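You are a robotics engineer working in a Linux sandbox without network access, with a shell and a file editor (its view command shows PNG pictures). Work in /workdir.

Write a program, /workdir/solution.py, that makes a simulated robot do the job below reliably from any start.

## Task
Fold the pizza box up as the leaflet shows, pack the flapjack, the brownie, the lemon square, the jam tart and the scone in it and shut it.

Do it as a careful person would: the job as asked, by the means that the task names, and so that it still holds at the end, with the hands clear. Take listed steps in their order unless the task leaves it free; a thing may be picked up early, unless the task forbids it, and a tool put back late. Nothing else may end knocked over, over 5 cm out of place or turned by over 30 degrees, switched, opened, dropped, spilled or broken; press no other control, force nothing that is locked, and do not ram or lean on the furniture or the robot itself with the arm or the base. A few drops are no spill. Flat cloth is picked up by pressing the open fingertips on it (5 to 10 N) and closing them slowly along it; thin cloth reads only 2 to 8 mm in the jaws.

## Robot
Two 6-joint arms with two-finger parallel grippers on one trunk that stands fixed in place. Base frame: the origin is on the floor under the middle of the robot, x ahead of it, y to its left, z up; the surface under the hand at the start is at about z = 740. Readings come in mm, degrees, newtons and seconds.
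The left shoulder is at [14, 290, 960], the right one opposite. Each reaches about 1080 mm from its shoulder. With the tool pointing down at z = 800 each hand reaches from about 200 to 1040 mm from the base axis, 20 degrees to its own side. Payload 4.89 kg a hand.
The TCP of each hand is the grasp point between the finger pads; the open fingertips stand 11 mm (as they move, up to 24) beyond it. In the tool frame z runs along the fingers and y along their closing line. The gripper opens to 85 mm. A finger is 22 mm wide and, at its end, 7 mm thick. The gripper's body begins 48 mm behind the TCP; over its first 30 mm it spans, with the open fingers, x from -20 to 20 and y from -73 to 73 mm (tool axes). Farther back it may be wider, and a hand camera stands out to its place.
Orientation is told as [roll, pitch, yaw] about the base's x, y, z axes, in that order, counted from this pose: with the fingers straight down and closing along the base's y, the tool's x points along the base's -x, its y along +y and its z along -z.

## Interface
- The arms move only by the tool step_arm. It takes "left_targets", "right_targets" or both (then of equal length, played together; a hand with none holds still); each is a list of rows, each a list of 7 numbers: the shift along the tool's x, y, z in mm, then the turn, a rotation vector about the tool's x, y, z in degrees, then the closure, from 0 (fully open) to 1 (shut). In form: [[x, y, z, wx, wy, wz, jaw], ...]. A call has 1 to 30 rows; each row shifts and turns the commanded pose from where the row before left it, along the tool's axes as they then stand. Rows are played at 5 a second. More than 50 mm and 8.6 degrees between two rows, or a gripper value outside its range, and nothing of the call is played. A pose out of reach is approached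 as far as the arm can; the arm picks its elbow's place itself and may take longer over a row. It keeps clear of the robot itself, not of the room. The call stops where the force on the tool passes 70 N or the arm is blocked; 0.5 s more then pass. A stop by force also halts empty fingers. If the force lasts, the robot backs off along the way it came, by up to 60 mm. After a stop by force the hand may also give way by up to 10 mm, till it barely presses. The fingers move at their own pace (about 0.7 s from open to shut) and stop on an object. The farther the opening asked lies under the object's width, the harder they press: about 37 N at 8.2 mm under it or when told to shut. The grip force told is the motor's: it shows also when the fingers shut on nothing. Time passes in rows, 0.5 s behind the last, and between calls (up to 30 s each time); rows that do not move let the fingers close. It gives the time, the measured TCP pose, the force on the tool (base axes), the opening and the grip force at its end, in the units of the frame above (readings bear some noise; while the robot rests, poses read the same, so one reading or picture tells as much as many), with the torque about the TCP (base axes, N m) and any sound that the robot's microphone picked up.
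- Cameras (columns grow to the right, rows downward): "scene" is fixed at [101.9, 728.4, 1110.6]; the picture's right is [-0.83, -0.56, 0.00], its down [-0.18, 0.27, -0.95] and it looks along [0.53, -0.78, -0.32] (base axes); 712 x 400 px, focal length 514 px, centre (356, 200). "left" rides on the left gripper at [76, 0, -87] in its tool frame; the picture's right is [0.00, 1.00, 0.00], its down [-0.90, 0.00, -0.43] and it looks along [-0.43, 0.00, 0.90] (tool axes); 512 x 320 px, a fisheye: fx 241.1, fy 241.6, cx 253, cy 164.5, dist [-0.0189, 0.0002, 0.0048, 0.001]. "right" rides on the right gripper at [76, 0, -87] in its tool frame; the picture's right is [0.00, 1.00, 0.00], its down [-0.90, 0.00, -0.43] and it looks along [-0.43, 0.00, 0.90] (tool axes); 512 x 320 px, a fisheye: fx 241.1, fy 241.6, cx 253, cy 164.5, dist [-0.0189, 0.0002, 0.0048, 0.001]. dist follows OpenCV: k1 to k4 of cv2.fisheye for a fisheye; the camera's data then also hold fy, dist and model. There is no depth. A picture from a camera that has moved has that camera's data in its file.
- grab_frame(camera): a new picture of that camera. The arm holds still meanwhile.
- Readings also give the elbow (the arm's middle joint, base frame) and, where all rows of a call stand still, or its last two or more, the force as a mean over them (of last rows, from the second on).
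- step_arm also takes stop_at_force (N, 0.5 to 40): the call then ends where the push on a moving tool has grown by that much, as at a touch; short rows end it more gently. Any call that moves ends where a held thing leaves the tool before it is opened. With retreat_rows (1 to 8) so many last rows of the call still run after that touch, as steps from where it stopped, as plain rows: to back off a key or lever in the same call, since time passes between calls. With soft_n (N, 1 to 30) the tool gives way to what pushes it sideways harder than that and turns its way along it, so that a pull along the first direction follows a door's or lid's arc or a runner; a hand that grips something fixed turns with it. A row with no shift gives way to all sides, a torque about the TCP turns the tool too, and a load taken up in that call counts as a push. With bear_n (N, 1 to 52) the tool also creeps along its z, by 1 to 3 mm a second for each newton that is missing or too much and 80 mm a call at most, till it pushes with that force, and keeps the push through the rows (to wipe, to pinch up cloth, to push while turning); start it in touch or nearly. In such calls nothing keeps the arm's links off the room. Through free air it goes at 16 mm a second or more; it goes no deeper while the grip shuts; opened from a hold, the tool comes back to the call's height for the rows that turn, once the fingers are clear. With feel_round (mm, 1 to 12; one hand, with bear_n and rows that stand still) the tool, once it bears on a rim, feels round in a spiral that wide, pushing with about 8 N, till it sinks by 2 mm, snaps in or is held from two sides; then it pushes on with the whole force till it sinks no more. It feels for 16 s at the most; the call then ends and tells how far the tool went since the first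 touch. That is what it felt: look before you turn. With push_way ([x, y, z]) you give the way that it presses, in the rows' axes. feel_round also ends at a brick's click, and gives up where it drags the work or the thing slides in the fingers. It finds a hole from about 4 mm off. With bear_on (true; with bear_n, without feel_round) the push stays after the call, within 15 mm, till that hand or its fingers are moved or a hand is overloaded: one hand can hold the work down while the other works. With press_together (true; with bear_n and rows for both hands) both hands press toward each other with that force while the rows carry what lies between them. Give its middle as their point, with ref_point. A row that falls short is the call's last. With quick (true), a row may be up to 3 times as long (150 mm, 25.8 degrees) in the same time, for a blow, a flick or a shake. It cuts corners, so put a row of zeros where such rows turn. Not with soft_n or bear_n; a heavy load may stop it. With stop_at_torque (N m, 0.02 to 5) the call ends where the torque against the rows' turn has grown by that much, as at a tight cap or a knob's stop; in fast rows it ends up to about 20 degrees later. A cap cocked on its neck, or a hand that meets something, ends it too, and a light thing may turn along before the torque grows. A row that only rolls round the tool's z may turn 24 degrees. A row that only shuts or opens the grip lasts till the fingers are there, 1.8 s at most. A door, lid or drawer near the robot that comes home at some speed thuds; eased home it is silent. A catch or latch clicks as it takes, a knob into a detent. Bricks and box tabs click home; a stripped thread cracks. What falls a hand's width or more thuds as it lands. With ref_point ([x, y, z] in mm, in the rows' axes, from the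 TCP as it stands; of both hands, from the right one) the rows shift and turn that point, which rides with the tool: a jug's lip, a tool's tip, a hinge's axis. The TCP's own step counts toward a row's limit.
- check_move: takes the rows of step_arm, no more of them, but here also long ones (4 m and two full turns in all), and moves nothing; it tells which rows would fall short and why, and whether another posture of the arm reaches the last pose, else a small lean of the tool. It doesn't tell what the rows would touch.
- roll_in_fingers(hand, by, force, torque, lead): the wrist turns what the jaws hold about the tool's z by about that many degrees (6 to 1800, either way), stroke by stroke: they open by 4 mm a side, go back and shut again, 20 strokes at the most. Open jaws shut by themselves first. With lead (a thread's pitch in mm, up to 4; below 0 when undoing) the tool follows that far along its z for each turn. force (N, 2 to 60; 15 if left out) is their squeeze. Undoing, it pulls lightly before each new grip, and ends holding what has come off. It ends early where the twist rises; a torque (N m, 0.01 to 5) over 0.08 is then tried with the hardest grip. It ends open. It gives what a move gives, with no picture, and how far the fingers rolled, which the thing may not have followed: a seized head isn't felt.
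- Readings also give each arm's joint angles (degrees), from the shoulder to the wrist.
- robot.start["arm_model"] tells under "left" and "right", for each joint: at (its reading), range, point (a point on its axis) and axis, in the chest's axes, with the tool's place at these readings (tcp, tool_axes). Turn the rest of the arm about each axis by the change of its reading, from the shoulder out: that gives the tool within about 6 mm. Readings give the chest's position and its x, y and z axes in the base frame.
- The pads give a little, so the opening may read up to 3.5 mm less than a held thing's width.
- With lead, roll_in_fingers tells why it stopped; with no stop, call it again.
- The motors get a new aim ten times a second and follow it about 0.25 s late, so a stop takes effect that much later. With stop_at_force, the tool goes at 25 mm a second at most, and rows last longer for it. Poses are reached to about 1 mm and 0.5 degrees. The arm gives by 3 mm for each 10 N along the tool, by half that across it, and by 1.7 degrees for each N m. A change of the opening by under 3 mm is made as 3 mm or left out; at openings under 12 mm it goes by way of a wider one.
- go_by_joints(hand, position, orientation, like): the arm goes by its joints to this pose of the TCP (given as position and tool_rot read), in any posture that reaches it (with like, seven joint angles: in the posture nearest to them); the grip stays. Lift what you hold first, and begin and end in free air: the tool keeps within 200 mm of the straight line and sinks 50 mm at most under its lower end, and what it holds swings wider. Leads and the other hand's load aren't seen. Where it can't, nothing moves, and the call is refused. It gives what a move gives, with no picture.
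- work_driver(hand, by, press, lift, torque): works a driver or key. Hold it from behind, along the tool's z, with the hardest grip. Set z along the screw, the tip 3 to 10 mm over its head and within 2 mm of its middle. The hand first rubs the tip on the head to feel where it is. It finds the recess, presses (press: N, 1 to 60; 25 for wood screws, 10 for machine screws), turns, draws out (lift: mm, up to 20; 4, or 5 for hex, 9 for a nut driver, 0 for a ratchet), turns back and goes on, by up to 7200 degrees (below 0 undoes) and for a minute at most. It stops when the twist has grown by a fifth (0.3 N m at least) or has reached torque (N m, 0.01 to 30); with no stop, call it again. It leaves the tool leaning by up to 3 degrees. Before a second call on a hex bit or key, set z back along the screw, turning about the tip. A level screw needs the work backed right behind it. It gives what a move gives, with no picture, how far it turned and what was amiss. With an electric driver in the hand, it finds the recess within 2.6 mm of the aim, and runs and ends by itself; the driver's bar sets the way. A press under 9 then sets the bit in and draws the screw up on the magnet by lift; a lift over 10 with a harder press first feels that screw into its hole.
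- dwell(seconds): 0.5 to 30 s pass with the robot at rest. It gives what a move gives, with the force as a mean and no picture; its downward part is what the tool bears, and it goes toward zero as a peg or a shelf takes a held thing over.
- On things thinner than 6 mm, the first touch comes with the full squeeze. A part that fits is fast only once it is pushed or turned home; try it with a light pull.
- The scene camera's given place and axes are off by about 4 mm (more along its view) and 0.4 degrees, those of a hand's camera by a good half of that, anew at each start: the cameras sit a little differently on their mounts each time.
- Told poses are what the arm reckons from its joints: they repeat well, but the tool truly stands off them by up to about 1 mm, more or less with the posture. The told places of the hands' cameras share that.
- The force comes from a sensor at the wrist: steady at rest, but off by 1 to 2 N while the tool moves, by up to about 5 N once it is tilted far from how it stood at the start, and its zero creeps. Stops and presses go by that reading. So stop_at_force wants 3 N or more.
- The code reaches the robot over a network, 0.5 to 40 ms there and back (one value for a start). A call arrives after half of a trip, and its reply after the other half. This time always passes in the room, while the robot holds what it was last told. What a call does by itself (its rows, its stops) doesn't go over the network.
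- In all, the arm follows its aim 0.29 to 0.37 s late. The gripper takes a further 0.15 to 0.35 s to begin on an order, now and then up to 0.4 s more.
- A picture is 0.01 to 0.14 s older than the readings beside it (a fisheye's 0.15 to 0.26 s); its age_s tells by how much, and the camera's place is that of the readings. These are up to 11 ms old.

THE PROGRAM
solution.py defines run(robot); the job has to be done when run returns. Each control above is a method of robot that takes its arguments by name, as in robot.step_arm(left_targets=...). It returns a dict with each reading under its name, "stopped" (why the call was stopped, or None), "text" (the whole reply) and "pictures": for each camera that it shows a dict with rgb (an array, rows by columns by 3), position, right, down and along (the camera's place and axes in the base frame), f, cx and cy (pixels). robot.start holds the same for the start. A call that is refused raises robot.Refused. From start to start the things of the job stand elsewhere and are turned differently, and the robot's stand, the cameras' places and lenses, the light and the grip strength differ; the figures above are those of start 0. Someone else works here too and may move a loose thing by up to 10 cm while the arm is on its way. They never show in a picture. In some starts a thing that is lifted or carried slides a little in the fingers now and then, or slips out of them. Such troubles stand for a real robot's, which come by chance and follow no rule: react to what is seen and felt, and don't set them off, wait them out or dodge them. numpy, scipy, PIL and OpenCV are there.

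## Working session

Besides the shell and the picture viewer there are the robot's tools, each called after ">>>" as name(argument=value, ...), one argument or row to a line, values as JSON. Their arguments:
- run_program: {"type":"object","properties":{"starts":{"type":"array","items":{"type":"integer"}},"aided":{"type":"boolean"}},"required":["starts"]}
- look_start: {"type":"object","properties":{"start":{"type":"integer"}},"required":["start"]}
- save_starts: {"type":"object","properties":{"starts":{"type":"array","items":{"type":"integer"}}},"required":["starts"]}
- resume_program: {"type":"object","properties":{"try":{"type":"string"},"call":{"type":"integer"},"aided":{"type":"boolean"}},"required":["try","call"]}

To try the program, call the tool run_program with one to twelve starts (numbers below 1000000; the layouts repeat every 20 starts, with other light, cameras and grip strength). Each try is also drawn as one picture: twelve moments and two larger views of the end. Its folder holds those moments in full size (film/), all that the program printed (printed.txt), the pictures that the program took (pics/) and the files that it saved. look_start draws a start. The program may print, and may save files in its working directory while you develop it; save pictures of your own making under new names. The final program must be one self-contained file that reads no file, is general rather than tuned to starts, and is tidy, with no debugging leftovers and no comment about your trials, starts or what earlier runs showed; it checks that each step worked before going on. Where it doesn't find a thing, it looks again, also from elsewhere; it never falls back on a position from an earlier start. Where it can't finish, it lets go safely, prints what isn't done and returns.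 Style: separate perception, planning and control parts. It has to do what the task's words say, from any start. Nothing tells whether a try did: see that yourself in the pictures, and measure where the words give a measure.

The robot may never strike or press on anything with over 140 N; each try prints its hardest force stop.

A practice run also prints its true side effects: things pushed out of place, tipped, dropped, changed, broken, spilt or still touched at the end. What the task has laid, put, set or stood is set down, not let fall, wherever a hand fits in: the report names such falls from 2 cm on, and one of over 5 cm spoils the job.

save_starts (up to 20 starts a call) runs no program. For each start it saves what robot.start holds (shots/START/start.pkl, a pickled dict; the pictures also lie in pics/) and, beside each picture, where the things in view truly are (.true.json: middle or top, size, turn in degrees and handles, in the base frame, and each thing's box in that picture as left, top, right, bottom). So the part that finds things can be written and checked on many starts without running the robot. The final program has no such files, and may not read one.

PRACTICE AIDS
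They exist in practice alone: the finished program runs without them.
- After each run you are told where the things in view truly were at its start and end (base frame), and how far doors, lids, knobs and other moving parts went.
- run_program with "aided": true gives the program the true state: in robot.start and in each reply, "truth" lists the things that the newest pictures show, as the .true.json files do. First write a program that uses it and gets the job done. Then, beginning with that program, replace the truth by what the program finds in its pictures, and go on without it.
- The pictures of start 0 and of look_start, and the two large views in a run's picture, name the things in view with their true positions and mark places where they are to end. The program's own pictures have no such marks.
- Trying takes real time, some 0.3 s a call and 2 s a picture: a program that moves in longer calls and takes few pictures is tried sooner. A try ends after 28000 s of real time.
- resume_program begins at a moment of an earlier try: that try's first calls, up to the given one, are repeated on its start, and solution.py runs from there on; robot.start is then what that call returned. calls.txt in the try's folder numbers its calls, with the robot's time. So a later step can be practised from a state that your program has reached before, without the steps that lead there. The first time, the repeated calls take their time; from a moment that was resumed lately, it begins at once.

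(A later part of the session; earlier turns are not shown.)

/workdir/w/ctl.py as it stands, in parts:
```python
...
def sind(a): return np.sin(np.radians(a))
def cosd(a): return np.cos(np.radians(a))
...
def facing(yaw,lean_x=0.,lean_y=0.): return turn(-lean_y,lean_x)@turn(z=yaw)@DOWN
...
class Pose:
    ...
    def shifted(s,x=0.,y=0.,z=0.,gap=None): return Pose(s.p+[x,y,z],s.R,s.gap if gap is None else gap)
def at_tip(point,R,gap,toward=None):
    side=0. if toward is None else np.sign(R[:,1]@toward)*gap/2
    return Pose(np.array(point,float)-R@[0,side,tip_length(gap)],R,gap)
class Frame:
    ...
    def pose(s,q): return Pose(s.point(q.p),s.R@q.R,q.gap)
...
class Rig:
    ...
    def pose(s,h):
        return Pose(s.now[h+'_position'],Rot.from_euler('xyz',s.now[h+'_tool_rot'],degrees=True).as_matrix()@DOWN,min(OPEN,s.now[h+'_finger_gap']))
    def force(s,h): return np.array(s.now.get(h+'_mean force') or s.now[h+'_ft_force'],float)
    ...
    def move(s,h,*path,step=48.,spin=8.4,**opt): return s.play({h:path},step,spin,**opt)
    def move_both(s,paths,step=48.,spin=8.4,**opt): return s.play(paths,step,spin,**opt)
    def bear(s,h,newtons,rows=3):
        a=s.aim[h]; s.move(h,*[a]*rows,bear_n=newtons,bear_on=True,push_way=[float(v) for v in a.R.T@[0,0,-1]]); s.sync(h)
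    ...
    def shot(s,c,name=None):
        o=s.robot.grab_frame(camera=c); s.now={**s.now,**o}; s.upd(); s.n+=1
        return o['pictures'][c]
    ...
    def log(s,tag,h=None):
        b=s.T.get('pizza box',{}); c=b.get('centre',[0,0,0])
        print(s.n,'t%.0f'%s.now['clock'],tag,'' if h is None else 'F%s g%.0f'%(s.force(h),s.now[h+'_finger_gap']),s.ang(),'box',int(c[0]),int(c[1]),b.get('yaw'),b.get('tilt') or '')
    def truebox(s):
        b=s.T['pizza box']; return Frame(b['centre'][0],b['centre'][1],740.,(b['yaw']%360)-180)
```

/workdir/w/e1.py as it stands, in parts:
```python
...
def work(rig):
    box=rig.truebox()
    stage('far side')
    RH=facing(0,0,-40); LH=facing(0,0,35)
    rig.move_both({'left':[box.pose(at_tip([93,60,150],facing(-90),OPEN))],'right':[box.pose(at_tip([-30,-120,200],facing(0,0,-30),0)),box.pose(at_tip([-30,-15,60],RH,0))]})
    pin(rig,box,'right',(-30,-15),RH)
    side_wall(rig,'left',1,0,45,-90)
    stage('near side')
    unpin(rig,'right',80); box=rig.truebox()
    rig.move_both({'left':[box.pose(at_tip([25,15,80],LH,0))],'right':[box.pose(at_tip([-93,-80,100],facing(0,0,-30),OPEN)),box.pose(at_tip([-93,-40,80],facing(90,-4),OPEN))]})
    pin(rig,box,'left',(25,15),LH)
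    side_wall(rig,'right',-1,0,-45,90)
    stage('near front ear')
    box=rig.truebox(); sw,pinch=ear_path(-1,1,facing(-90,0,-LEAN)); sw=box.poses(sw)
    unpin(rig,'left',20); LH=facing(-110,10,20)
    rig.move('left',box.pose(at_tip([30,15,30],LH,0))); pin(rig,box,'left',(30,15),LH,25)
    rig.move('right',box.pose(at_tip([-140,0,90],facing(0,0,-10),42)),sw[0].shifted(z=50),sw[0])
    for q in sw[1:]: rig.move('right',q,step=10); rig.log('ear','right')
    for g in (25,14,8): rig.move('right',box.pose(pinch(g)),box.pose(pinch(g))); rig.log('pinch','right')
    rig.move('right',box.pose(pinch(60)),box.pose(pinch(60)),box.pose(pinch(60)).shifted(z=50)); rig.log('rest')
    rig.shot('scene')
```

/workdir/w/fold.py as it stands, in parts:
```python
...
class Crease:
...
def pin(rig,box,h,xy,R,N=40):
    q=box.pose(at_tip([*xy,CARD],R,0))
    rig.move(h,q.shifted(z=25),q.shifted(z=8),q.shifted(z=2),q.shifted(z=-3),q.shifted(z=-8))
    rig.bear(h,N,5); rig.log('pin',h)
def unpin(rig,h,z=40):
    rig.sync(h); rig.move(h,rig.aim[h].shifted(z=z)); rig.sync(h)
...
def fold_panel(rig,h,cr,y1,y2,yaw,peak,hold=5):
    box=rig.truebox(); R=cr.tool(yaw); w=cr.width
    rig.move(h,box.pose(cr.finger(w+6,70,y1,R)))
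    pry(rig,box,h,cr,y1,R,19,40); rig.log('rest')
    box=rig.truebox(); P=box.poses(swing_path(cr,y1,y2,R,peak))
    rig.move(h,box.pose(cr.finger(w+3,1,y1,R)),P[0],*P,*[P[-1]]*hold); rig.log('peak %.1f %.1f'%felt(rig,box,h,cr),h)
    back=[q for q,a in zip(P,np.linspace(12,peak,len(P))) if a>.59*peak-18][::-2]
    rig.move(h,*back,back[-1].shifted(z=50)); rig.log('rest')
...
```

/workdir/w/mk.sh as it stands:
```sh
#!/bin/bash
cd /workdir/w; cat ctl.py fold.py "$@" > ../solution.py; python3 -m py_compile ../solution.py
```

```bash
cd /workdir/w; cat fake.py kin.py c1.py cam.py v3.py; ls ../runs | tail -30; ls ../runs/047_start14 ../runs/047_start14/*
```

```text
import numpy as np,pickle,json,glob,sys,io,contextlib
from scipy.spatial.transform import Rotation as Rot
from kin import *
R0=np.diag([-1.,1.,-1.])
class Fake:
    class Refused(Exception): pass
    def __init__(s,n):
        d=pickle.load(open(f'/workdir/shots/{n}/start.pkl','rb')); s.d=d
        s.T={t['name']:t for f in glob.glob(f'/workdir/shots/{n}/pics/*.true.json') for t in json.load(open(f))['things']}
        s.box=s.T['pizza box']['centre']; s.arm={h:Arm(d['arm_model'][h],np.array(d['chest position'])) for h in ('left','right')}
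        s.cmd={h:(np.array(d[h+'_position']),Rot.from_euler('xyz',d[h+'_tool_rot'],degrees=True).as_matrix()@R0) for h in s.arm}
        s.gap={h:85.3 for h in s.arm}; s.t=0; s.C={h:s.arm[h].caps(s.arm[h].q,85.3)[0] for h in s.arm}; s.start=s.reply(); s.tag='start'; s.W={}
    def reply(s):
        o={'stopped':None,'text':'clock','clock':s.t,'truth':list(s.T.values()),'pictures':s.d['pictures'],'arm_model':s.d['arm_model']}
        for h in s.arm:
            o[h+'_position']=list(s.cmd[h][0]); o[h+'_tool_rot']=list(Rot.from_matrix(s.cmd[h][1]@R0).as_euler('xyz',degrees=True)); o[h+'_finger_gap']=s.gap[h]; o[h+'_ft_force']=[0,0,0]
            q=s.arm[h].q; o[h+'_joint angles']=[q[0],q[1],0,*q[2:]]
        return o
    def note(s,k,v,w=''):
        k=(s.tag,k)
        if k not in s.W or v<s.W[k][0]: s.W[k]=(v,w)
    def grab_frame(s,camera): return s.reply()
    def dwell(s,seconds): s.t+=seconds; return s.reply()
    def step_arm(s,left_targets=None,right_targets=None,**k):
        rows={h:r for h,r in (('left',left_targets),('right',right_targets)) if r}; lim=3 if k.get('quick') else 1
        for i in range(len(list(rows.values())[0])):
            for h,r in rows.items():
                p,R=s.cmd[h]; r=np.array(r[i]); assert np.linalg.norm(r[:3])<=50*lim and np.linalg.norm(r[3:6])<=8.6*lim
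                s.cmd[h]=(p+R@r[:3],R@Rot.from_rotvec(r[3:6],degrees=True).as_matrix()); s.gap[h]=85.3*(1-r[6]); A=s.arm[h]
                A.q,e=A.ik(*s.cmd[h]); s.C[h],W=A.caps(A.q,s.gap[h]); s.note('ik',1.5-e,h)
                s.note('radius',np.linalg.norm((W-A.P[0])[:2])-280,h); s.note('elbow',A.q[2]-20,h); s.note('wrist',min(A.q[4],180-A.q[4])-15,h); s.note('j7',170-abs(A.q[5]),h)
                s.note('leaflet',*leaflet(s.C[h],s.box))
                s.note('table',*min((min(a[2],b[2])-r-740,n) for n,(a,b,r) in s.C[h].items() if n[:3] not in('pad','bas','lin')))
            s.note('arms',*clear(s.C['left'],s.C['right'])); s.t+=.2
        s.t+=.5
        return s.reply()
if __name__=='__main__':
    src=open('/workdir/solution.py').read(); ns={}; exec(src,ns)
    starts=[int(a) for a in sys.argv[1:]] or [0,1,4,7,9,14,17,18]; W={}
    for n in starts:
        f=Fake(n); ns['stage']=lambda t,f=f:setattr(f,'tag',t)
        with contextlib.redirect_stdout(io.StringIO()): ns['run'](f)
        for k,v in f.W.items():
            if k not in W or v[0]<W[k][0]: W[k]=(*v,n)
    print('time',round(f.t))
    lim={'ik':0,'radius':0,'elbow':0,'wrist':0,'j7':0,'leaflet':10,'table':15,'arms':25}
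    for tag in dict.fromkeys(k[0] for k in W):
        print(tag,'|',' | '.join('%s %.0f %s s%d'%(k[1],*v) for k,v in W.items() if k[0]==tag and v[0]<lim[k[1]]))
"""offline arm model: FK/IK + capsules (dev only)"""
import numpy as np, pickle
from scipy.spatial.transform import Rotation as Rot
def rodr(a,t):
    K=np.array([[0,-a[2],a[1]],[a[2],0,-a[0]],[-a[1],a[0],0]]); return np.eye(3)+np.sin(t)*K+(1-np.cos(t))*K@K
class Arm:
    def __init__(s,m,chest):
        idx=[0,1,3,4,5,6]
        s.q0=np.array(m['at'])[idx]; s.rng=np.array(m['range'])[idx]
        s.P=np.array(m['point'])[idx]+chest; s.A=np.array(m['axis'])[idx]; s.A/=np.linalg.norm(s.A,axis=1)[:,None]
        s.t=np.array(m['tcp'])+chest; s.R=Rot.from_matrix(np.array(m['tool_axes']).T).as_matrix(); s.q=s.q0.copy()
    def fk(s,q):
        R=np.eye(3); t=np.zeros(3); P=[];A=[]
        for i in range(6):
            p=R@s.P[i]+t; a=R@s.A[i]; P.append(p);A.append(a)
            M=rodr(a,np.radians(q[i]-s.q0[i])); R=M@R; t=M@(t-p)+p
        return R@s.t+t,R@s.R,np.array(P),np.array(A)
    def ik(s,p,R,q=None):
        q=(s.q if q is None else q).copy()
        for it in range(40):
            t,Rc,P,A=s.fk(q)
            e=np.r_[p-t,200*Rot.from_matrix(R@Rc.T).as_rotvec()]
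            if np.linalg.norm(e)<.2: break
            J=np.vstack([np.cross(A,t-P).T,200*A.T])
            d=np.degrees(J.T@np.linalg.solve(J@J.T+25*np.eye(6),e)); d*=min(1,12/np.abs(d).max())
            q=np.clip(q+d,s.rng[:,0],s.rng[:,1])
        return q,np.linalg.norm(e)
    def caps(s,q,gap):
        t,R,P,A=s.fk(q); x,y,z=R.T
        u=lambda v:v/np.linalg.norm(v)
        lat=u(P[1]-P[0]); a=u(P[4]-P[3]); W=t-242*z; b=u(W-P[4])
        L=24.3-(57.15-np.sqrt(57.15**2-(gap/2-6.7)**2))
        C={'base':(P[0]-[0,0,170],P[0]+[0,0,20],65),'sh':(P[1]-100*lat,P[1]+20*lat,60),'upper':(P[1],P[2]+131*lat,50),'elbow':(P[2]+20*lat,P[2]+140*lat,55),'fore':(P[2],P[3],38),
           'w1':(P[3]-20*a,P[3]+120*a,40),'w2':(P[4]-10*b,P[4]+110*b,40),'w3':(W-20*z,W+60*z,40),'body':(W+60*z,t-95*z,39),'cam':(t+76*x-100*z,t+40*x-110*z,26)}
        k=50+23*gap/85
        C['palm']=(t-62*z-(k-18)*y,t-62*z+(k-18)*y,21)
        for sg in (-1,1):
            C['link%d'%sg]=(t-55*z+sg*(k-18)*y,t+(L-50)*z+sg*(gap/2+10)*y,19)
            C['pad%d'%sg]=(t+(L-50)*z+sg*(gap/2+5)*y,t+(L-10)*z+sg*(gap/2+4)*y,10)
        return C,W
def segd(a,b,c,d):
    u=b-a;v=d-c;w=a-c;A=u@u;B=u@v;C=v@v;D=u@w;E=v@w;den=A*C-B*B
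    s=np.clip((B*E-C*D)/den,0,1) if den>1e-6 else 0.
    t=np.clip((B*s+E)/C,0,1); s=np.clip((B*t-D)/A,0,1)
    return np.linalg.norm(w+s*u-t*v)
def clear(CA,CB):
    best=(1e9,'')
    for n,(a,b,r) in CA.items():
        for m,(c,d,r2) in CB.items():
            if np.linalg.norm(a+b-c-d)/2-(np.linalg.norm(a-b)+np.linalg.norm(c-d))/2-r-r2>best[0]: continue
            v=segd(a,b,c,d)-r-r2
            if v<best[0]: best=(v,n+'/'+m)
    return best
def leaflet(C,box,foot=188,lean=20):
    best=(1e9,''); up=np.array([np.sin(np.radians(lean)),0,np.cos(np.radians(lean))]); o=np.array([box[0]+foot,box[1],740.])
    for n,(a,b,r) in C.items():
        Q=a+np.linspace(0,1,6)[:,None]*(b-a)-o
        S=np.clip(Q@up,0,285)[:,None]*up+np.clip(Q[:,1],-370,140)[:,None]*np.array([0,1,0])
        v=np.linalg.norm(Q-S,axis=1).min()-r
        if v<best[0]: best=(v,n)
    return best
import sys; sys.path.insert(0,'/workdir/w')
exec(open('/workdir/w/ctl.py').read()); exec(open('/workdir/w/fold.py').read())
from fake import *
def test(n,RR,RL,dy=0,dx=0):
    f=Fake(n); rig=Rig(f); box=rig.truebox(); box.o+=[dx,dy,0]
    def P(side,R,wall,lid,x=78,s=135,n=22):
        return box.pose(Pose(np.array([side*(x+10),*on_lid(wall,lid,s,n)])-R@[0,0,tip_length(0)],R,0))
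    path=[(38,14),(50,18),(65,24),(80,32),(88,40),(88,55),(84,72),(82,88)]
    rig.move_both({'left':[P(1,RL,*path[0],120).shifted(z=100)],'right':[box.pose(at_tip([-100,-350,250],turn(z=-90 if RR[0,0]>.5 and 0 else 90)@DOWN,0)),P(-1,RR,*path[0],120).shifted(z=100)]})
    f.W={}; f.tag='c'
    rig.move_both({'left':[P(1,RL,*path[0],120)]+[P(1,RL,*p) for p in path],'right':[P(-1,RR,*path[0],120)]+[P(-1,RR,*p) for p in path]})
    lim={'ik':0,'radius':0,'elbow':0,'wrist':0,'j7':0,'leaflet':10,'table':15,'arms':25}
    return ' '.join('%s %.0f %s'%(k[1],*v) for k,v in f.W.items() if v[0]<lim[k[1]])
for name,RR,RL in [('180,-17,0',facing(179,-17,0),facing(0,17,0)),('180,-17,-40',facing(179,-17,-40),facing(0,17,0)),('90,-17,-40',facing(90,-17,-40),facing(0,17,0)),('0,-17,-45',facing(0,-17,-45),facing(0,17,0))]:
    print(name)
    for n in (0,1,2,3,4,9,17,18,19): print('  ',n,test(n,RR,RL))
import numpy as np,cv2,pickle,json
def project(p,P):
    P=np.asarray(P,float); d=P-np.asarray(p['position'])
    x=d@np.asarray(p['right']); y=d@np.asarray(p['down']); z=d@np.asarray(p['along'])
    if 'dist' in p:
        r=np.hypot(x,y)+1e-9; th=np.arctan2(r,z); k=p['dist']; t2=th*th
        td=th*(1+t2*(k[0]+t2*(k[1]+t2*(k[2]+t2*k[3]))))
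        return np.stack([p['f']*td*x/r+p['cx'],p['fy']*td*y/r+p['cy']],-1)
    return np.stack([p['f']*x/z+p['cx'],p['f']*y/z+p['cy']],-1)
def ortho(p,o,u,v,nu,nv):
    U,V=np.meshgrid(np.arange(nu),np.arange(nv))
    P=np.asarray(o,float)+U[...,None]*np.asarray(u,float)+V[...,None]*np.asarray(v,float)
    q=project(p,P).astype(np.float32)
    return cv2.remap(p['rgb'],q[...,0],q[...,1],cv2.INTER_CUBIC),q
import cv2,glob,sys,numpy as np
# view last triples of pictures of a run: scene crop + right + left
d=sorted(glob.glob('/workdir/runs/%s*'%sys.argv[1]))[-1]; n=int(sys.argv[2]) if len(sys.argv)>2 else 1
f=sorted(glob.glob(d+'/pics/*.png'),key=lambda x:int(x.split('/')[-1].split('_')[0]))[-3*n:]
rows=[]
for k in range(n):
    ims=[cv2.imread(x) for x in f[3*k:3*k+3]]
    rows.append(np.hstack([cv2.resize(ims[0][165:325,210:466],(512,320),interpolation=cv2.INTER_CUBIC),*ims[1:]]))
cv2.imwrite('/workdir/w/t.png',np.vstack(rows))
018_start14
019_start14
020_start14
021_start14
022_start14
023_start14
024_start14
025_start14
026_start14
027_start14
028_start14
029_start14
030_start14
031_start14
032_start14
033_start14
034_start14
035_start14
036_start14
037_start14
038_start14
039_start14
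040_start14
041_start14
042_start14
043_start14
044_start14
045_start14
046_start14
047_start14
../runs/047_start14/calls.txt
../runs/047_start14/film.png
../runs/047_start14/printed.txt
../runs/047_start14/solution.py

../runs/047_start14:
calls.txt
film
film.png
pics
printed.txt
solution.py

../runs/047_start14/film:
00_290s.png
01_290s.png
02_306s.png
03_306s.png
04_306s.png
05_314s.png
06_314s.png
07_319s.png
08_319s.png
09_319s.png
10_319s.png
11_319s.png

../runs/047_start14/pics:
241_scene.json
241_scene.png
242_right.json
242_right.png
243_left.json
243_left.png
246_scene.json
246_scene.png
247_right.json
247_right.png
248_left.json
248_left.png
```

View /workdir/start0/pics/000_scene.png

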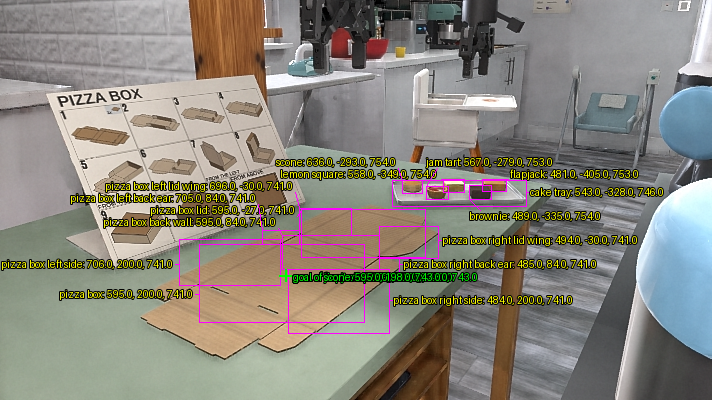

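View /workdir/w/leaf.png

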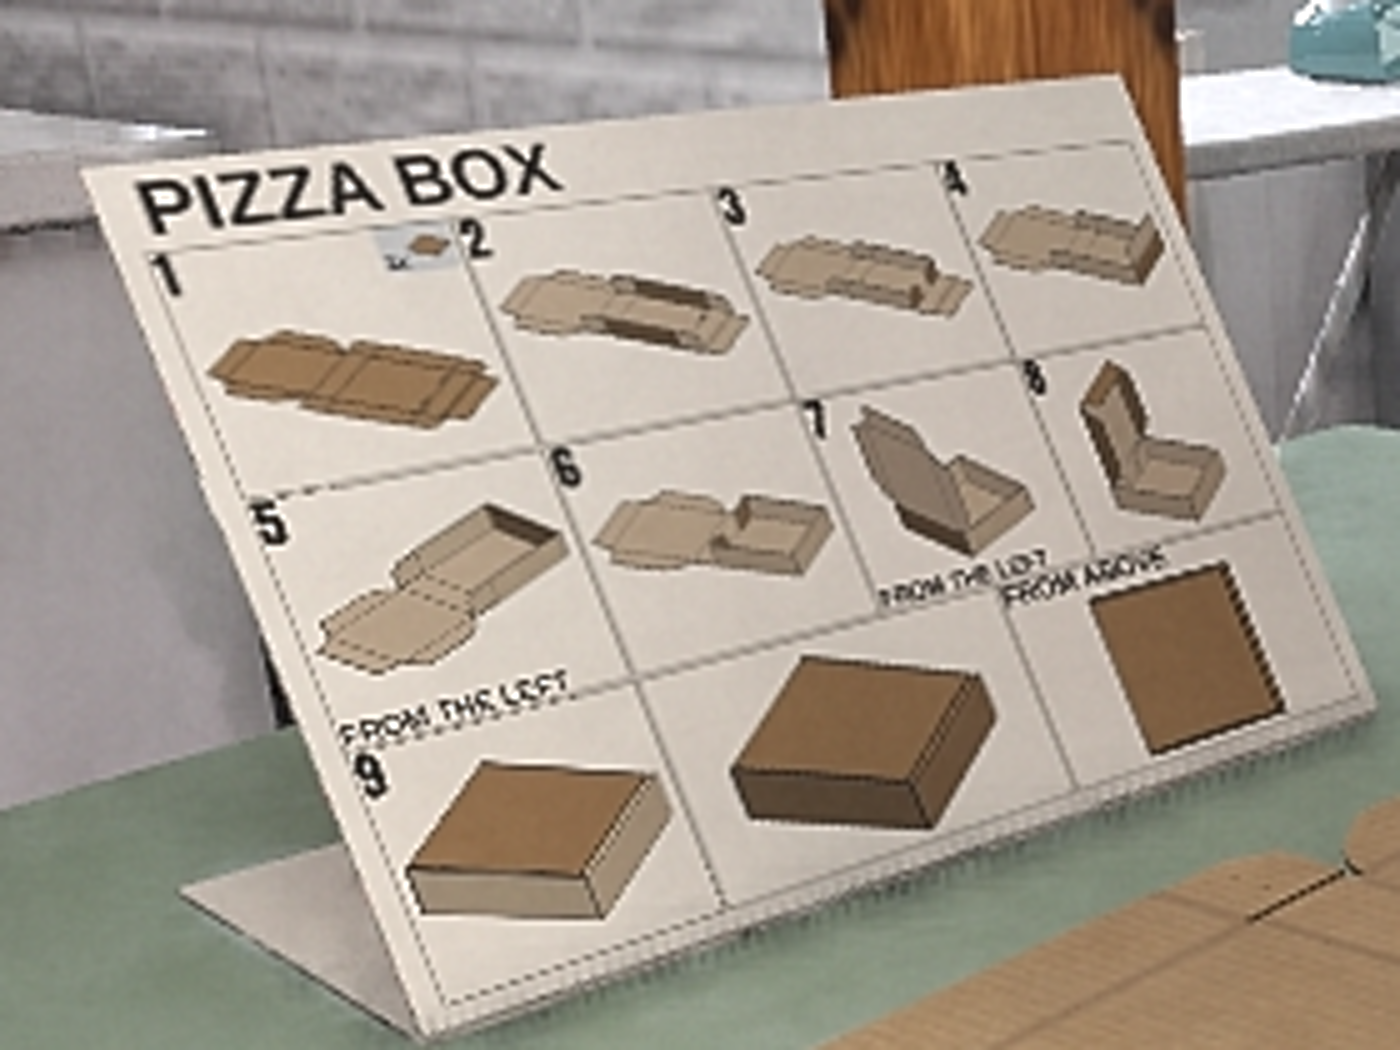

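```bash
cd /workdir/runs; for r in 046 047; do echo "## $r"; cut -c1-200 ${r}_start14/printed.txt; done; sed -n '/^def work/,$p' 046_start14/solution.py; echo; cut -c1-160 045_start14/printed.txt | head -60
```

```text
## 046
== close
0 t293 start F[-2.7 -1.2 29.6] g0 FW=90 IW=102 LLW=93 FAR=91 L=5 LF=94 RFE=90 RLW=46 NEAR=90 WT=77 box 455 202 -178.0 
3 t296 hold F[-5.  -5.2 29.9] g0 IW=93 RBE=95 WT=88 box 455 202 -178.0 
4 t299 beside F[ 0.2 -0.9  0. ] g0 IW=86 LBE=92 WT=95 box 455 202 -178.0 
5 t300 squeeze 105 F[-1.5 -0.4 -0.8] g0 RLW=50 box 455 202 -178.0 
6 t301 squeeze 95 F[-2.9 -1.  -0.3] g0 RLW=66 box 455 202 -178.0 
7 t302 squeeze 87 F[-3.4 -1.4 -0.3] g0 RLW=70 box 457 203 -177.0 
8 t303 squeeze 80 F[-4.3 -1.9  0.9] g0 RLW=76 box 458 203 -177.0 
9 t305 up F[-3.8 -2.  -0.5] g0 L=8 RLW=78 box 459 203 -176.0 1
10 t306 up F[-3.8 -2.2 -1.1] g0 L=12 RLW=81 box 459 203 -176.0 1
11 t307 down 26 F[-3.6 -2.5 -0.3] g0 L=24 RLW=83 box 459 203 -176.0 1
12 t308 down 38 F[-4.4 -2.9  0. ] g0 L=35 box 459 204 -176.0 1
13 t309 down 50 F[-4.3 -2.9  1. ] g0 L=41 RLW=87 NEAR=91 box 460 204 -176.0 1
14 t310 down 62 F[-0.1 -1.2  0.3] g0 BW=34 L=13 RLW=46 box 460 204 -176.0 
17 t310 seen   box 460 204 -176.0 
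18 t311 free F[ 0.5 -1.  -0.4] g0  box 460 204 -176.0 
19 t315 wait F[-1.4 -4.  35.4] g0  box 460 204 -176.0 
22 t315 seen   box 460 204 -176.0 
## 047
1 t308 squeeze 76 F[-5.6 -2.7 -0.1] g0 FW=90 IW=85 LLW=93 FAR=90 L=23 LF=94 RBE=95 RLW=89 NEAR=90 WT=95 box 459 204 -176.0 1
2 t309 squeeze 72 F[-7.7 -2.7 -0.3] g0 RLW=97 box 460 204 -176.0 1
3 t310 down 38 F[-5.6 -3.1  0. ] g0 L=35 RLW=99 box 460 204 -176.0 1
4 t311 down 46 F[-5.8 -3.2 -0.1] g0 L=43 box 460 204 -176.0 1
5 t312 down 54 F[-4.7 -3.1  0.5] g0 L=51 box 461 204 -176.0 
6 t313 down 62 F[-5.2 -2.1  0.8] g0 L=59 RLW=100 box 461 204 -176.0 
7 t314 down 68 F[-4.9 -1.4  1.1] g0 L=64 RLW=101 box 461 204 -176.0 
10 t314 seen   box 461 204 -176.0 
11 t315 free F[ 0.2 -0.6 -0.1] g0 BW=39 LBE=92 RLW=57 box 461 204 -176.0 
12 t319 wait F[ 0.  -3.6 35. ] g0  box 461 204 -176.0 
15 t319 seen  L=25 box 461 204 -176.0 
def work(rig):
    box=rig.truebox(); rig.aim['right'].gap=0; rig.aim['left'].gap=0; h='right'
    stage('close'); rig.log('start','left')
    unpin(rig,'left',25); LH=facing(0,0,40)
    q=box.pose(at_tip([0,83,53],LH,0)); rig.move('left',q.shifted(z=20),q.shifted(z=8),q.shifted(z=2),q.shifted(z=-3),q.shifted(z=-6)); rig.bear('left',35); rig.log('hold','left')
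    R=facing(0,-17,0)
    def P(wall,lid,x,s=125,n=26): return box.pose(Pose(np.array([-x,*on_lid(wall,lid,s,n)])-R@[-11,0,tip_length(0)],R,0))
    rig.move(h,rig.aim[h].shifted(z=120,y=-20),P(34,5,135).shifted(z=80),P(34,5,135,n=20)); rig.log('beside',h)
    for x in (105,95,87,80): rig.move(h,*[P(34,5,x,n=20)]*2); rig.log('squeeze %d'%x,h)
    rig.move(h,*[P(w,5+(w-34)/6,80) for w in range(40,66,6)]); rig.log('up',h)
    rig.move(h,*[P(w,5+(w-34)/6,80) for w in range(70,89,6)]); rig.log('up',h)
    for l in (26,38,50,62): rig.move(h,P(88,l-6,80),P(88,l,80)); rig.log('down %d'%l,h)
    rig.shot('scene'); rig.shot('right'); rig.shot('left'); rig.log('seen')
    rig.move(h,P(88,62,100),P(88,62,100)); rig.log('free',h)
    rig.move(h,*[P(88,62,100)]*15); rig.log('wait','left')
    rig.shot('scene'); rig.shot('right'); rig.shot('left'); rig.log('seen')

== near wing
4 t197 pin F[-7.8 -3.8 44. ] g0 FW=90 IW=102 LBE=92 FAR=91 RBE=95 RFE=90 NEAR=90 WT=77 box 451 201 -178.0 
7 t202 in u=38.5 z=-0.8 F[-19.4   0.    8.2] g86  box 452 201 -178.0 
8 t204 up u=37.3 z=1.9 F[-16.4   0.3  -0.3] g86 RLW=4 box 453 201 -178.0 
9 t205 pry u=35.2 z=8.5 F[-19.   -0.6  -0.8] g86 RLW=14 box 454 201 -178.0 
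10 t206 pry u=30.3 z=20.0 F[-18.7  -2.1   5.1] g86 RLW=32 box 454 201 -178.0 
11 t208 rest  RLW=10 box 454 201 -178.0 
12 t211 peak -0.1 29.5 F[-5.9  2.2 -0.7] g85 RLW=93 box 454 201 -178.0 
13 t213 rest  RLW=46 box 454 201 -178.0 
== far wing
18 t221 pin F[-5.4 -1.4 38. ] g0  box 453 201 -178.0 
21 t228 in u=39.6 z=-0.5 F[17.   2.   0.1] g86  box 453 201 -178.0 
22 t229 up u=38.9 z=4.4 F[16.3  2.  -0.7] g86 LLW=8 box 453 201 -178.0 
23 t230 pry u=37.0 z=12.5 F[19.   1.2  0.7] g86 LLW=20 box 453 201 -178.0 
24 t232 pry u=31.3 z=23.1 F[15.   0.8  4.8] g86 LLW=37 box 453 201 -178.0 
25 t233 rest  LLW=14 box 453 201 -178.0 
26 t240 peak -28.1 4.9 F[1.2 1.1 6.4] g86 LLW=172 box 453 201 -178.0 
27 t242 rest  LLW=93 box 453 201 -178.0 
== flap
31 t249 pin F[-8.   0.2 37.9] g0  box 454 201 -178.0 
34 t253 in u=38.4 z=-0.7 F[ -0.5 -15.8   5.5] g86  box 454 201 -178.0 
35 t255 up u=37.8 z=3.3 F[  0.6 -15.7  -0.2] g86 LF=6 box 454 201 -178.0 
36 t256 pry u=36.3 z=10.2 F[  2.4 -18.8   1.7] g86 LF=16 box 454 202 -178.0 
37 t258 pry u=29.9 z=22.5 F[  0.5 -16.8   7.4] g86 LF=36 box 454 202 -178.0 
38 t259 rest  LF=13 box 454 202 -178.0 
39 t266 peak -29.1 5.1 F[-1.3 -2.3  8.7] g86 LF=172 box 454 202 -178.0 
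40 t268 rest  LF=94 box 454 202 -178.0 
== lid
43 t273 hold F[-4.7 -3.5 27. ] g0  box 454 202 -178.0 
44 t275 grip F[-0.4  2.6  0.4] g3 LF=93 box 454 202 -178.0 
45 t280 lift F[ 1.  -6.3  4.9] g3 BW=39 L=19 LF=98 box 454 202 -178.0 
46 t282 rest F[-0.1 -2.   1.4] g40 L=5 LF=94 box 454 202 -178.0 
48 t290 up F[ 1.4  1.2 -2.4] g0 BW=90 L=16 box 455 202 -178.0 1
49 t293 rest F[ 1.4  1.9 -2.8] g0 L=5 box 455 202 -178.0 
== close
50 t298 up F[ 1.3  1.5 -2.8] g85 L=12 box 455 202 -178.0 
51 t300 astride F[ 2.2 -1.1 -3.1] g85 L=19 box 455 202 -178.0 1
54 t300 seen   box 455 202 -178.0 1
55 t302 squeeze F[ 0.4 -1.  -2.6] g72 L=22 RLW=44 box 465 194 -173.0 3
56 t303 squeeze F[ 2.  -1.2 -2.7] g62 L=24 RLW=35 box 475 191 -168.0 5
57 t304 squeeze F[ 1.8 -0.7 -2.5] g55 L=26 RLW=28 box 476 192 -167.0 4
58 t305 down 58 F[ 0.8 -2.  -2. ] g55 L=36 box 477 193 -168.0 5
59 t306 down 48 F[ 0.7 -2.6 -1.4] g56 L=48 box 476 193 -168.0 6
60 t307 down 38 F[ 0.6 -2.6 -1. ] g55 L=60 RLW=26 box 476 193 -170.0 8
61 t308 down 30 F[-0.5 -3.2 -0.2] g55 L=65 RBE=97 RLW=20 box 481 193 -174.0 7
62 t309 open F[ 0.4 -1.4 -0.8] g80 L=60 RBE=95 RLW=28 box 480 192 -180.0 
65 t309 seen   box 480 192 -180.0 
66 t310 back 34 F[ 0.2 -1.1 -1.4] g80 L=56 RLW=33 box 480 192 -180.0 
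67 t311 back 38 F[ 0.7 -0.8 -1.8] g80 L=53 RLW=35 box 480 192 -180.0 
68 t313 back 42 F[ 0.6 -0.4 -2.1] g80 BW=88 L=52 box 480 192 -180.0 
```

```bash
cd /workdir; python3 - <<'E'
import json,glob
for n in range(20):
    T={t['name']:t for f in glob.glob(f'shots/{n}/pics/*.true.json') for t in json.load(open(f))['things']}
    if n==14:
        for k in ('flapjack','jam tart','cake tray','pizza box','pizza box lid'): print(T[k])
    b=T['pizza box']['centre']
    print(n,b[:2],' | '.join('%s %s %s %s'%(k[:4],[int(T[k]['centre'][i]-b[i]) for i in (0,1)],[int(v) for v in T[k]['size']],T[k].get('yaw')) for k in ('cake tray','flapjack','brownie','lemon square','jam tart','scone') if k in T))
E
```

```text
0 [595.0, 200.0] cake [-52, -528] [150, 280, 12] -54.0 | flap [-114, -605] [36, 50, 18] 116.0 | brow [-106, -535] [42, 42, 20] 122.0 | lemo [-37, -549] [40, 42, 20] 128.0 | jam  [-28, -479] [46, 46, 19] 134.0 | scon [41, -493] [45, 45, 20] 140.0
1 [445.0, 350.0] cake [70, -500] [150, 280, 12] -125.0 | flap [-24, -466] [36, 50, 18] 45.0 | brow [46, -451] [42, 42, 20] 51.0 | lemo [55, -521] [40, 42, 20] 57.0 | jam  [124, -506] [46, 46, 19] 63.0 | scon [134, -576] [45, 45, 20] 69.0
2 [495.0, 300.0] cake [-56, -494] [150, 280, 12] 70.0 | flap [43, -503] [36, 50, 18] -120.0 | brow [-20, -535] [42, 42, 20] -114.0 | lemo [-47, -470] [40, 42, 20] -108.0 | jam  [-110, -502] [46, 46, 19] -102.0 | scon [-137, -436] [45, 45, 20] -96.0
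3 [445.0, 300.0] flap [84, -433] [36, 50, 18] -15.0 | brow [131, -486] [42, 42, 20] -9.0 | lemo [75, -528] [40, 42, 20] -3.0 | jam  [122, -581] [46, 46, 19] 3.0 | scon [65, -624] [45, 45, 20] 9.0
4 [395.0, 150.0] cake [140, -540] [150, 280, 12] 11.0 | flap [184, -629] [36, 50, 18] -179.0 | brow [123, -592] [42, 42, 20] -173.0 | lemo [165, -535] [40, 42, 20] -167.0 | jam  [105, -498] [46, 46, 19] -161.0 | scon [147, -441] [45, 45, 20] -155.0
5 [495.0, 300.0] cake [12, -520] [150, 280, 12] -36.0 | flap [-23, -613] [36, 50, 18] 134.0 | brow [-37, -544] [42, 42, 20] 140.0 | lemo [33, -535] [40, 42, 20] 146.0 | jam  [19, -466] [46, 46, 19] 152.0 | scon [89, -457] [45, 45, 20] 158.0
6 [495.0, 300.0] cake [37, -522] [150, 280, 12] 12.0 | flap [83, -610] [36, 50, 18] -178.0 | brow [22, -574] [42, 42, 20] -172.0 | lemo [62, -517] [40, 42, 20] -166.0 | jam  [2, -481] [46, 46, 19] -160.0 | scon [42, -423] [45, 45, 20] -154.0
7 [495.0, 150.0] cake [12, -543] [150, 280, 12] 86.0 | flap [110, -524] [36, 50, 18] -104.0 | brow [58, -572] [42, 42, 20] -98.0 | lemo [14, -517] [40, 42, 20] -92.0 | jam  [-38, -565] [46, 46, 19] -86.0 | scon [-82, -510] [45, 45, 20] -80.0
8 [495.0, 150.0] cake [-27, -514] [150, 280, 12] 124.0 | flap [39, -440] [36, 50, 18] -66.0 | brow [27, -510] [42, 42, 20] -60.0 | lemo [-41, -493] [40, 42, 20] -54.0 | jam  [-52, -563] [46, 46, 19] -48.0 | scon [-121, -546] [45, 45, 20] -42.0
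9 [395.0, 300.0] cake [-22, -524] [150, 280, 12] 139.0 | flap [22, -435] [36, 50, 18] -51.0 | brow [29, -505] [42, 42, 20] -45.0 | lemo [-42, -507] [40, 42, 20] -39.0 | jam  [-34, -578] [46, 46, 19] -33.0 | scon [-105, -580] [45, 45, 20] -27.0
10 [445.0, 200.0] cake [-101, -544] [150, 280, 12] 173.0 | flap [-114, -445] [36, 50, 18] -17.0 | brow [-69, -500] [42, 42, 20] -11.0 | lemo [-127, -540] [40, 42, 20] -5.0 | jam  [-81, -595] [46, 46, 19] 1.0 | scon [-139, -636] [45, 45, 20] 7.0
11 [445.0, 250.0] cake [-102, -542] [150, 280, 12] 6.0 | flap [-66, -635] [36, 50, 18] 176.0 | brow [-123, -592] [42, 42, 20] -178.0 | lemo [-76, -539] [40, 42, 20] -172.0 | jam  [-132, -497] [46, 46, 19] -166.0 | scon [-85, -444] [45, 45, 20] -160.0
12 [445.0, 250.0] cake [130, -477] [150, 280, 12] 98.0 | flap [221, -438] [36, 50, 18] -92.0 | brow [181, -496] [42, 42, 20] -86.0 | lemo [126, -451] [40, 42, 20] -80.0 | jam  [86, -509] [46, 46, 19] -74.0 | scon [31, -464] [45, 45, 20] -68.0
13 [495.0, 300.0] cake [143, -538] [150, 280, 12] 15.0 | flap [193, -624] [36, 50, 18] -175.0 | brow [130, -591] [42, 42, 20] -169.0 | lemo [168, -531] [40, 42, 20] -163.0 | jam  [106, -498] [46, 46, 19] -157.0 | scon [144, -438] [45, 45, 20] -151.0
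{'name': 'flapjack', 'centre': [381.0, -394.0, 753.0], 'size': [36.0, 50.0, 18.0], 'yaw': 111.0, 'tilt': 0, 'foot_top_z': [744.0, 762.0], 'box': [14, 29, 44, 68]}
{'name': 'jam tart', 'centre': [478.0, -276.0, 753.0], 'size': [46.0, 46.0, 19.0], 'yaw': 129.0, 'tilt': 0, 'foot_top_z': [744.0, 763.0], 'box': [52, 67, 75, 96]}
{'name': 'cake tray', 'centre': [450.0, -322.0, 746.0], 'size': [150.0, 280.0, 12.0], 'yaw': -59.0, 'tilt': 0, 'foot_top_z': [740.0, 752.0], 'box': [1, -26, 128, 144]}
{'name': 'pizza box', 'centre': [445.0, 200.0, 741.0], 'size': [173.0, 183.0, 3.0], 'yaw': -180.0, 'tilt': 0, 'foot_top_z': [740.0, 743.0], 'box': [250, -8, 371, 98]}
{'name': 'pizza box lid', 'centre': [445.0, -26.0, 741.0], 'moves': 'turns', 'axis': [-1.0, 0.0, 0.0], 'pivot': [445.0, 60.0, 741.0], 'now': 0.0, 'shut_open': [90.0, 0.0], 'box': [110, -6, 226, 98]}
14 [445.0, 200.0] cake [5, -522] [150, 280, 12] -59.0 | flap [-64, -594] [36, 50, 18] 111.0 | brow [-50, -524] [42, 42, 20] 117.0 | lemo [18, -545] [40, 42, 20] 123.0 | jam  [33, -476] [46, 46, 19] 129.0 | scon [101, -496] [45, 45, 20] 135.0
15 [445.0, 150.0] cake [130, -543] [150, 280, 12] 180.0 | flap [104, -447] [36, 50, 18] -10.0 | brow [156, -496] [42, 42, 20] -4.0 | lemo [104, -543] [40, 42, 20] 2.0 | jam  [156, -592] [46, 46, 19] 8.0 | scon [104, -639] [45, 45, 20] 14.0
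16 [545.0, 250.0] cake [-85, -543] [150, 280, 12] -172.0 | flap [-125, -451] [36, 50, 18] -2.0 | brow [-66, -491] [42, 42, 20] 4.0 | lemo [-111, -546] [40, 42, 20] 10.0 | jam  [-52, -586] [46, 46, 19] 16.0 | scon [-97, -641] [45, 45, 20] 22.0
17 [595.0, 250.0] cake [-78, -517] [150, 280, 12] -158.0 | flap [-137, -437] [36, 50, 18] 12.0 | brow [-71, -463] [42, 42, 20] 18.0 | lemo [-102, -527] [40, 42, 20] 24.0 | jam  [-36, -552] [46, 46, 19] 30.0 | scon [-66, -616] [45, 45, 20] 36.0
18 [545.0, 350.0] cake [19, -515] [150, 280, 12] 93.0 | flap [114, -484] [36, 50, 18] -97.0 | brow [69, -539] [42, 42, 20] -91.0 | lemo [18, -489] [40, 42, 20] -85.0 | jam  [-27, -544] [46, 46, 19] -79.0 | scon [-78, -494] [45, 45, 20] -73.0
19 [495.0, 350.0] cake [-55, -502] [150, 280, 12] -102.0 | flap [-154, -507] [36, 50, 18] 68.0 | brow [-97, -467] [42, 42, 20] 74.0 | lemo [-60, -527] [40, 42, 20] 80.0 | jam  [-3, -487] [46, 46, 19] 86.0 | scon [33, -547] [45, 45, 20] 92.0
```

```bash
cd /workdir/w; cat > e13.py <<'E'
def stage(t): print('==',t)
def run(robot):
    rig=Rig(robot)
    try: work(rig)
    except Trouble as e: print('TROUBLE',e); rig.log('end')
def work(rig):
    box=rig.truebox(); rig.aim['right'].gap=OPEN; rig.aim['left'].gap=0; h='right'; LH=facing(0,0,35)
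    stage('far wing')
    unpin(rig,'left',30); box=rig.truebox()
    rig.move(h,box.pose(at_tip([0,-300,100],facing(90),OPEN)))
    rig.move_both({'left':[box.pose(at_tip([-35,-215,30],LH,0))],'right':[box.pose(at_tip([90,-290,90],facing(90),OPEN))]})
    pin(rig,box,'left',(-35,-215),LH)
    fold_panel(rig,h,Crease((82,0),X,41.5),-215,-262,90,95,1)
    stage('flap')
    unpin(rig,'left',30); box=rig.truebox()
    rig.move_both({'left':[box.pose(at_tip([10,-200,30],LH,0))],'right':[box.pose(at_tip([0,-315,90],facing(0),OPEN))]})
    pin(rig,box,'left',(10,-200),LH)
    fold_panel(rig,h,Crease((0,-313),-Y,41.5),10,-48,0,180,40)
    stage('lid')
    unpin(rig,'left',70); box=rig.truebox(); LH=facing(0,0,45)
    rig.move('left',box.pose(at_tip([0,0,70],LH,0)))
    pin(rig,box,'left',(0,0),LH,30)
    e=lambda a: np.array([-cosd(a),sind(a)])
    def G(a,gap,up=0):
        y,z=np.array([-91.5,1.4])+(221.5-min(a,20)/13)*e(a)+(12+up)*e(1.1*a+96)
        return box.pose(at_tip([0,y,z],facing(0,0,7+1.1*a+min(a,15)/5),gap))
    rig.move(h,G(0,40,40),G(0,40),G(0,0),G(0,0),G(0,0)); rig.log('grip',h)
    rig.move(h,*[G(a,0) for a in range(5,56,5)],G(55,0),G(55,0)); rig.log('lift',h)
    rig.move(h,*[G(a,0) for a in range(50,14,-7)],*[G(15,40)]*3,G(15,40,50)); rig.log('rest',h)
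    RH=facing(0,0,-40)
    T=lambda y,z: box.pose(at_tip([0,y,z],RH,0))
    F=lambda a: T(*(np.array([-91.5,1.4])+203*e(a)))
    O=lambda a,r=152: T(*(np.array([-91.5,49.9])+r*e(a)+8*e(a-90)))
    P=[*[F(a) for a in range(14,95,8)],O(105),O(115),O(125),O(130)]
    rig.move(h,T(-340,140),T(-340,25),F(7),*P,*[P[-1]]*10); rig.log('up',h)
    rig.shot('scene'); rig.shot('right'); rig.shot('left'); rig.log('seen')
    rig.move(h,*P[::-1][:-2],T(-330,120)); rig.log('rest',h)
    unpin(rig,'left',10)
    rig.move_both({'left':[box.pose(at_tip([0,100,130],LH,0)),box.pose(at_tip([0,150,250],facing(0,0,20),0))],'right':[box.pose(at_tip([0,-480,230],facing(0,25),OPEN))]})
    rig.shot('scene'); rig.shot('right'); rig.shot('left'); rig.log('seen')
    stage('cakes')
    for name,sq in (('flapjack',0),('brownie',1),('lemon square',2),('jam tart',3),('scone',4.5)):
        t=rig.T[name]; w=t['size'][0]; yaw=(t['yaw']+90+90)%180-90; R=facing(yaw); c=np.array([*t['centre'][:2],747.])
        q=at_tip(c,R,w); g=lambda gap,z=0:Pose(q.p+[0,0,z],R,gap)
        rig.move(h,g(w+12,70),g(w+12,20),g(w+12),g(w+5),g(w+5),g(w+5))
        rig.move(h,*[g(w-sq)]*5); print(name,'ask',w-sq,'gap',rig.now['right_finger_gap'],'grip',rig.now['right_grip_force'],rig.force(h))
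        rig.move(h,g(w-sq,5),g(w-sq,15),*[g(w-sq,15)]*4); print('   lifted',rig.now['right_finger_gap'],rig.now['right_grip_force'],rig.force(h),rig.T[name])
        rig.move(h,g(w-sq,5),g(w-sq),g(w-sq),*[g(w+12)]*3,g(w+12,70))
E
./mk.sh e13.py; sed -n '134,137p' ../runs/045_start14/calls.txt | cut -c1-200
```

```text
134 211.4 s step_arm
135 213.2 s step_arm
136 214.8 s step_arm
137 216.9 s step_arm
```

>>> resume_program(
  try="045_start14",
  call=135,
  aided=true,
)

```text
start 14: the program ran to its end; ended at 277 s after 32 calls; force stops 1, the hardest at 218 N; side effects: bake box roll is still touched; picture: runs/048_start14/film.png
truly, at the start (base frame, mm): pizza box middle [445.0, 200.0, 741.0], turned -180.0 degrees; flapjack middle [381.0, -394.0, 753.0], turned 111.0 degrees; pizza box inside top [445.0, 198.0, 743.0], turned -180.0 degrees; brownie middle [395.0, -324.0, 754.0], turned 117.0 degrees; lemon square middle [463.0, -345.0, 754.0], turned 123.0 degrees; jam tart middle [478.0, -276.0, 753.0], turned 129.0 degrees; scone middle [546.0, -296.0, 754.0], turned 135.0 degrees; box leaflet middle [730.0, 49.0, 873.0], turned -89.0 degrees; pizza box left back ear middle [555.0, 85.0, 741.0], turned to 0.0 degrees (shut 90.0, open 0.0); pizza box left side middle [556.0, 200.0, 741.0], turned to 0.0 degrees (shut 90.0, open 0.0); pizza box back wall middle [445.0, 84.0, 741.0], turned to -0.0 degrees (shut 90.0, open 0.0); pizza box left lid wing middle [546.0, -30.0, 741.0], turned to 0.0 degrees (shut 90.0, open 0.0); cake tray middle [450.0, -322.0, 746.0], turned -59.0 degrees; pizza box lid middle [445.0, -26.0, 741.0], turned to 0.0 degrees (shut 90.0, open 0.0); pizza box left front ear middle [555.0, 317.0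, 741.0], turned to -0.0 degrees (shut 90.0, open 0.0); pizza box right back ear middle [335.0, 85.0, 741.0], turned to 0.0 degrees (shut 90.0, open 0.0)
truly, at the end (base frame, mm): pizza box middle [454.0, 205.0, 742.0], turned -178.0 degrees; flapjack middle [381.0, -394.0, 753.0], turned 111.0 degrees; pizza box inside top [454.0, 203.0, 743.0], turned -178.0 degrees; brownie middle [395.0, -324.0, 754.0], turned 117.0 degrees; lemon square middle [463.0, -345.0, 754.0], turned 123.0 degrees; jam tart middle [478.0, -276.0, 753.0], turned 129.0 degrees; scone middle [546.0, -296.0, 754.0], turned 135.0 degrees; pizza box wall top middle [450.0, 294.0, 789.0], turned to 92.9 degrees (shut 90.0, open 0.0); pizza box inner wall middle [450.0, 290.0, 766.0], turned to 86.3 degrees (shut 90.0, open 0.0); pizza box front wall middle [450.0, 297.0, 766.0], turned to 89.4 degrees (shut 90.0, open 0.0); pizza box lid flap middle [466.0, -103.0, 761.0], turned to 102.9 degrees (shut 90.0, open 0.0); pizza box left side middle [540.0, 209.0, 766.0], turned to 90.6 degrees (shut 90.0, open 0.0); pizza box right side middle [367.0, 202.0, 766.0], turned to 90.3 degrees (shut 90.0, open 0.0); pizza box right front ear middle [393.0, 291.0, 765.0], turned to 89.6 degrees (shut 90.0, open 0.0); pizza box right lid wing middle [368.0, -28.0, 755.0], turned to 46.0 degrees (shut 90.0, open 0.0); pizza box lid middle [463.0, -21.0, 741.0], turned to 0.1 degrees (shut 90.0, open 0.0)
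truly, parts that move: pizza box left back ear turns from 90 (shut) to 0 (open) degrees: 0 at the start, 0 to 92.2 on the way, 92 at the end; pizza box left side turns from 90 (shut) to 0 (open) degrees: 0 at the start, 0 to 90.6 on the way, 90.6 at the end; pizza box back wall turns from 90 (shut) to 0 (open) degrees: -0 at the start, -0.1 to -0 on the way, -0.1 at the end; pizza box left lid wing turns from 90 (shut) to 0 (open) degrees: 0 at the start, 0 to 90.9 on the way, 45.1 at the end; pizza box lid turns from 90 (shut) to 0 (open) degrees: 0 at the start, 0 to 0.1 on the way, 0.1 at the end; pizza box left front ear turns from 90 (shut) to 0 (open) degrees: -0 at the start, -0 to -0 on the way, -0 at the end; pizza box right back ear turns from 90 (shut) to 0 (open) degrees: 0 at the start, 0 to 94.9 on the way, 94.7 at the end; pizza box inner wall turns from 90 (shut) to 0 (open) degrees: 101.1 at the start, 86.3 to 101.7 on the way, 86.3 at the end
== far wing
5 t221 pin F[-6.6  0.6 37.4] g0 IW=102 LBE=92 FAR=91 RBE=95 RLW=46 NEAR=90 box 454 201 -178.0 
8 t227 in u=38.8 z=0.5 F[17.3  2.5 -0.3] g86 LLW=2 box 454 201 -178.0 
9 t228 up u=37.9 z=5.5 F[15.1  0.7 -1.4] g86 LLW=9 box 454 201 -178.0 
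10 t229 pry u=35.5 z=13.7 F[17.2  2.   0.9] g86 LLW=22 box 454 201 -178.0 
11 t231 pry u=28.9 z=24.7 F[13.7  1.1  4.3] g86 LLW=40 box 454 201 -178.0 
12 t232 rest  LLW=15 box 454 201 -178.0 
13 t236 peak 0.2 32.4 F[3.7 2.4 0.3] g85 LLW=91 box 454 201 -178.0 
14 t238 rest  LLW=45 box 454 201 -178.0 
== flap
18 t245 pin F[-7.5  0.  38.2] g0  box 454 201 -178.0 
21 t250 in u=38.6 z=-0.5 F[  1.1 -16.1   0.1] g86  box 454 201 -178.0 
22 t251 up u=38.0 z=5.0 F[  0.6 -15.1  -0.1] g86 LF=8 box 454 201 -178.0 
23 t252 pry u=35.8 z=12.5 F[  0.3 -18.    2.4] g86 LF=20 box 454 201 -178.0 
24 t254 pry u=29.3 z=23.9 F[ -1.2 -15.1   6.8] g86 LF=38 box 454 201 -178.0 
25 t255 rest  LF=14 box 454 201 -178.0 
28 t270 peak -29.3 5.0 F[-0.3 -0.   3.5] g86 LF=172 box 454 201 -178.0 
29 t273 rest  LF=103 box 454 201 -178.0 
== lid
  NOTE 32 ['stopped in row 3 (left hand): the force on the tool passed its limit at 218 N (the readings are from after the stop); the commanded pose is now the measured one']
TROUBLE stop
32 t277 end  FW=89 IW=86 RFE=90 WT=93 box 454 205 -178.0
```

```bash
cd /workdir/w
python3 - <<'E'
s=open('e13.py').read()
a=s.index("    stage('far wing')"); b=s.index("    e=lambda a")
s=s[:a]+"""    stage('lid')
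    unpin(rig,'left',80); box=rig.truebox(); LH=facing(0,0,40)
    q=box.pose(at_tip([0,83,53],LH,0)); rig.move('left',q.shifted(z=30),q.shifted(z=14),q.shifted(z=7),q.shifted(z=2),q.shifted(z=-2),q.shifted(z=-6)); rig.bear('left',35); rig.log('hold','left')
"""+s[b:]
s=s.replace("(12+up)*e(1.1*a+96)","(12+up)*e(1.1*a+102)").replace("facing(0,0,7+1.1*a+min(a,15)/5)","facing(0,0,12+1.1*a+min(a,15)/5)").replace("unpin(rig,'left',10)","unpin(rig,'left',20)").replace("box.pose(at_tip([0,100,130],LH,0)),box.pose(at_tip([0,150,250],facing(0,0,20),0))","box.pose(at_tip([0,120,130],LH,0)),box.pose(at_tip([0,170,250],facing(0,0,20),0))")
open('e13.py','w').write(s)
E
./mk.sh e13.py
```

```text
(no output)
```

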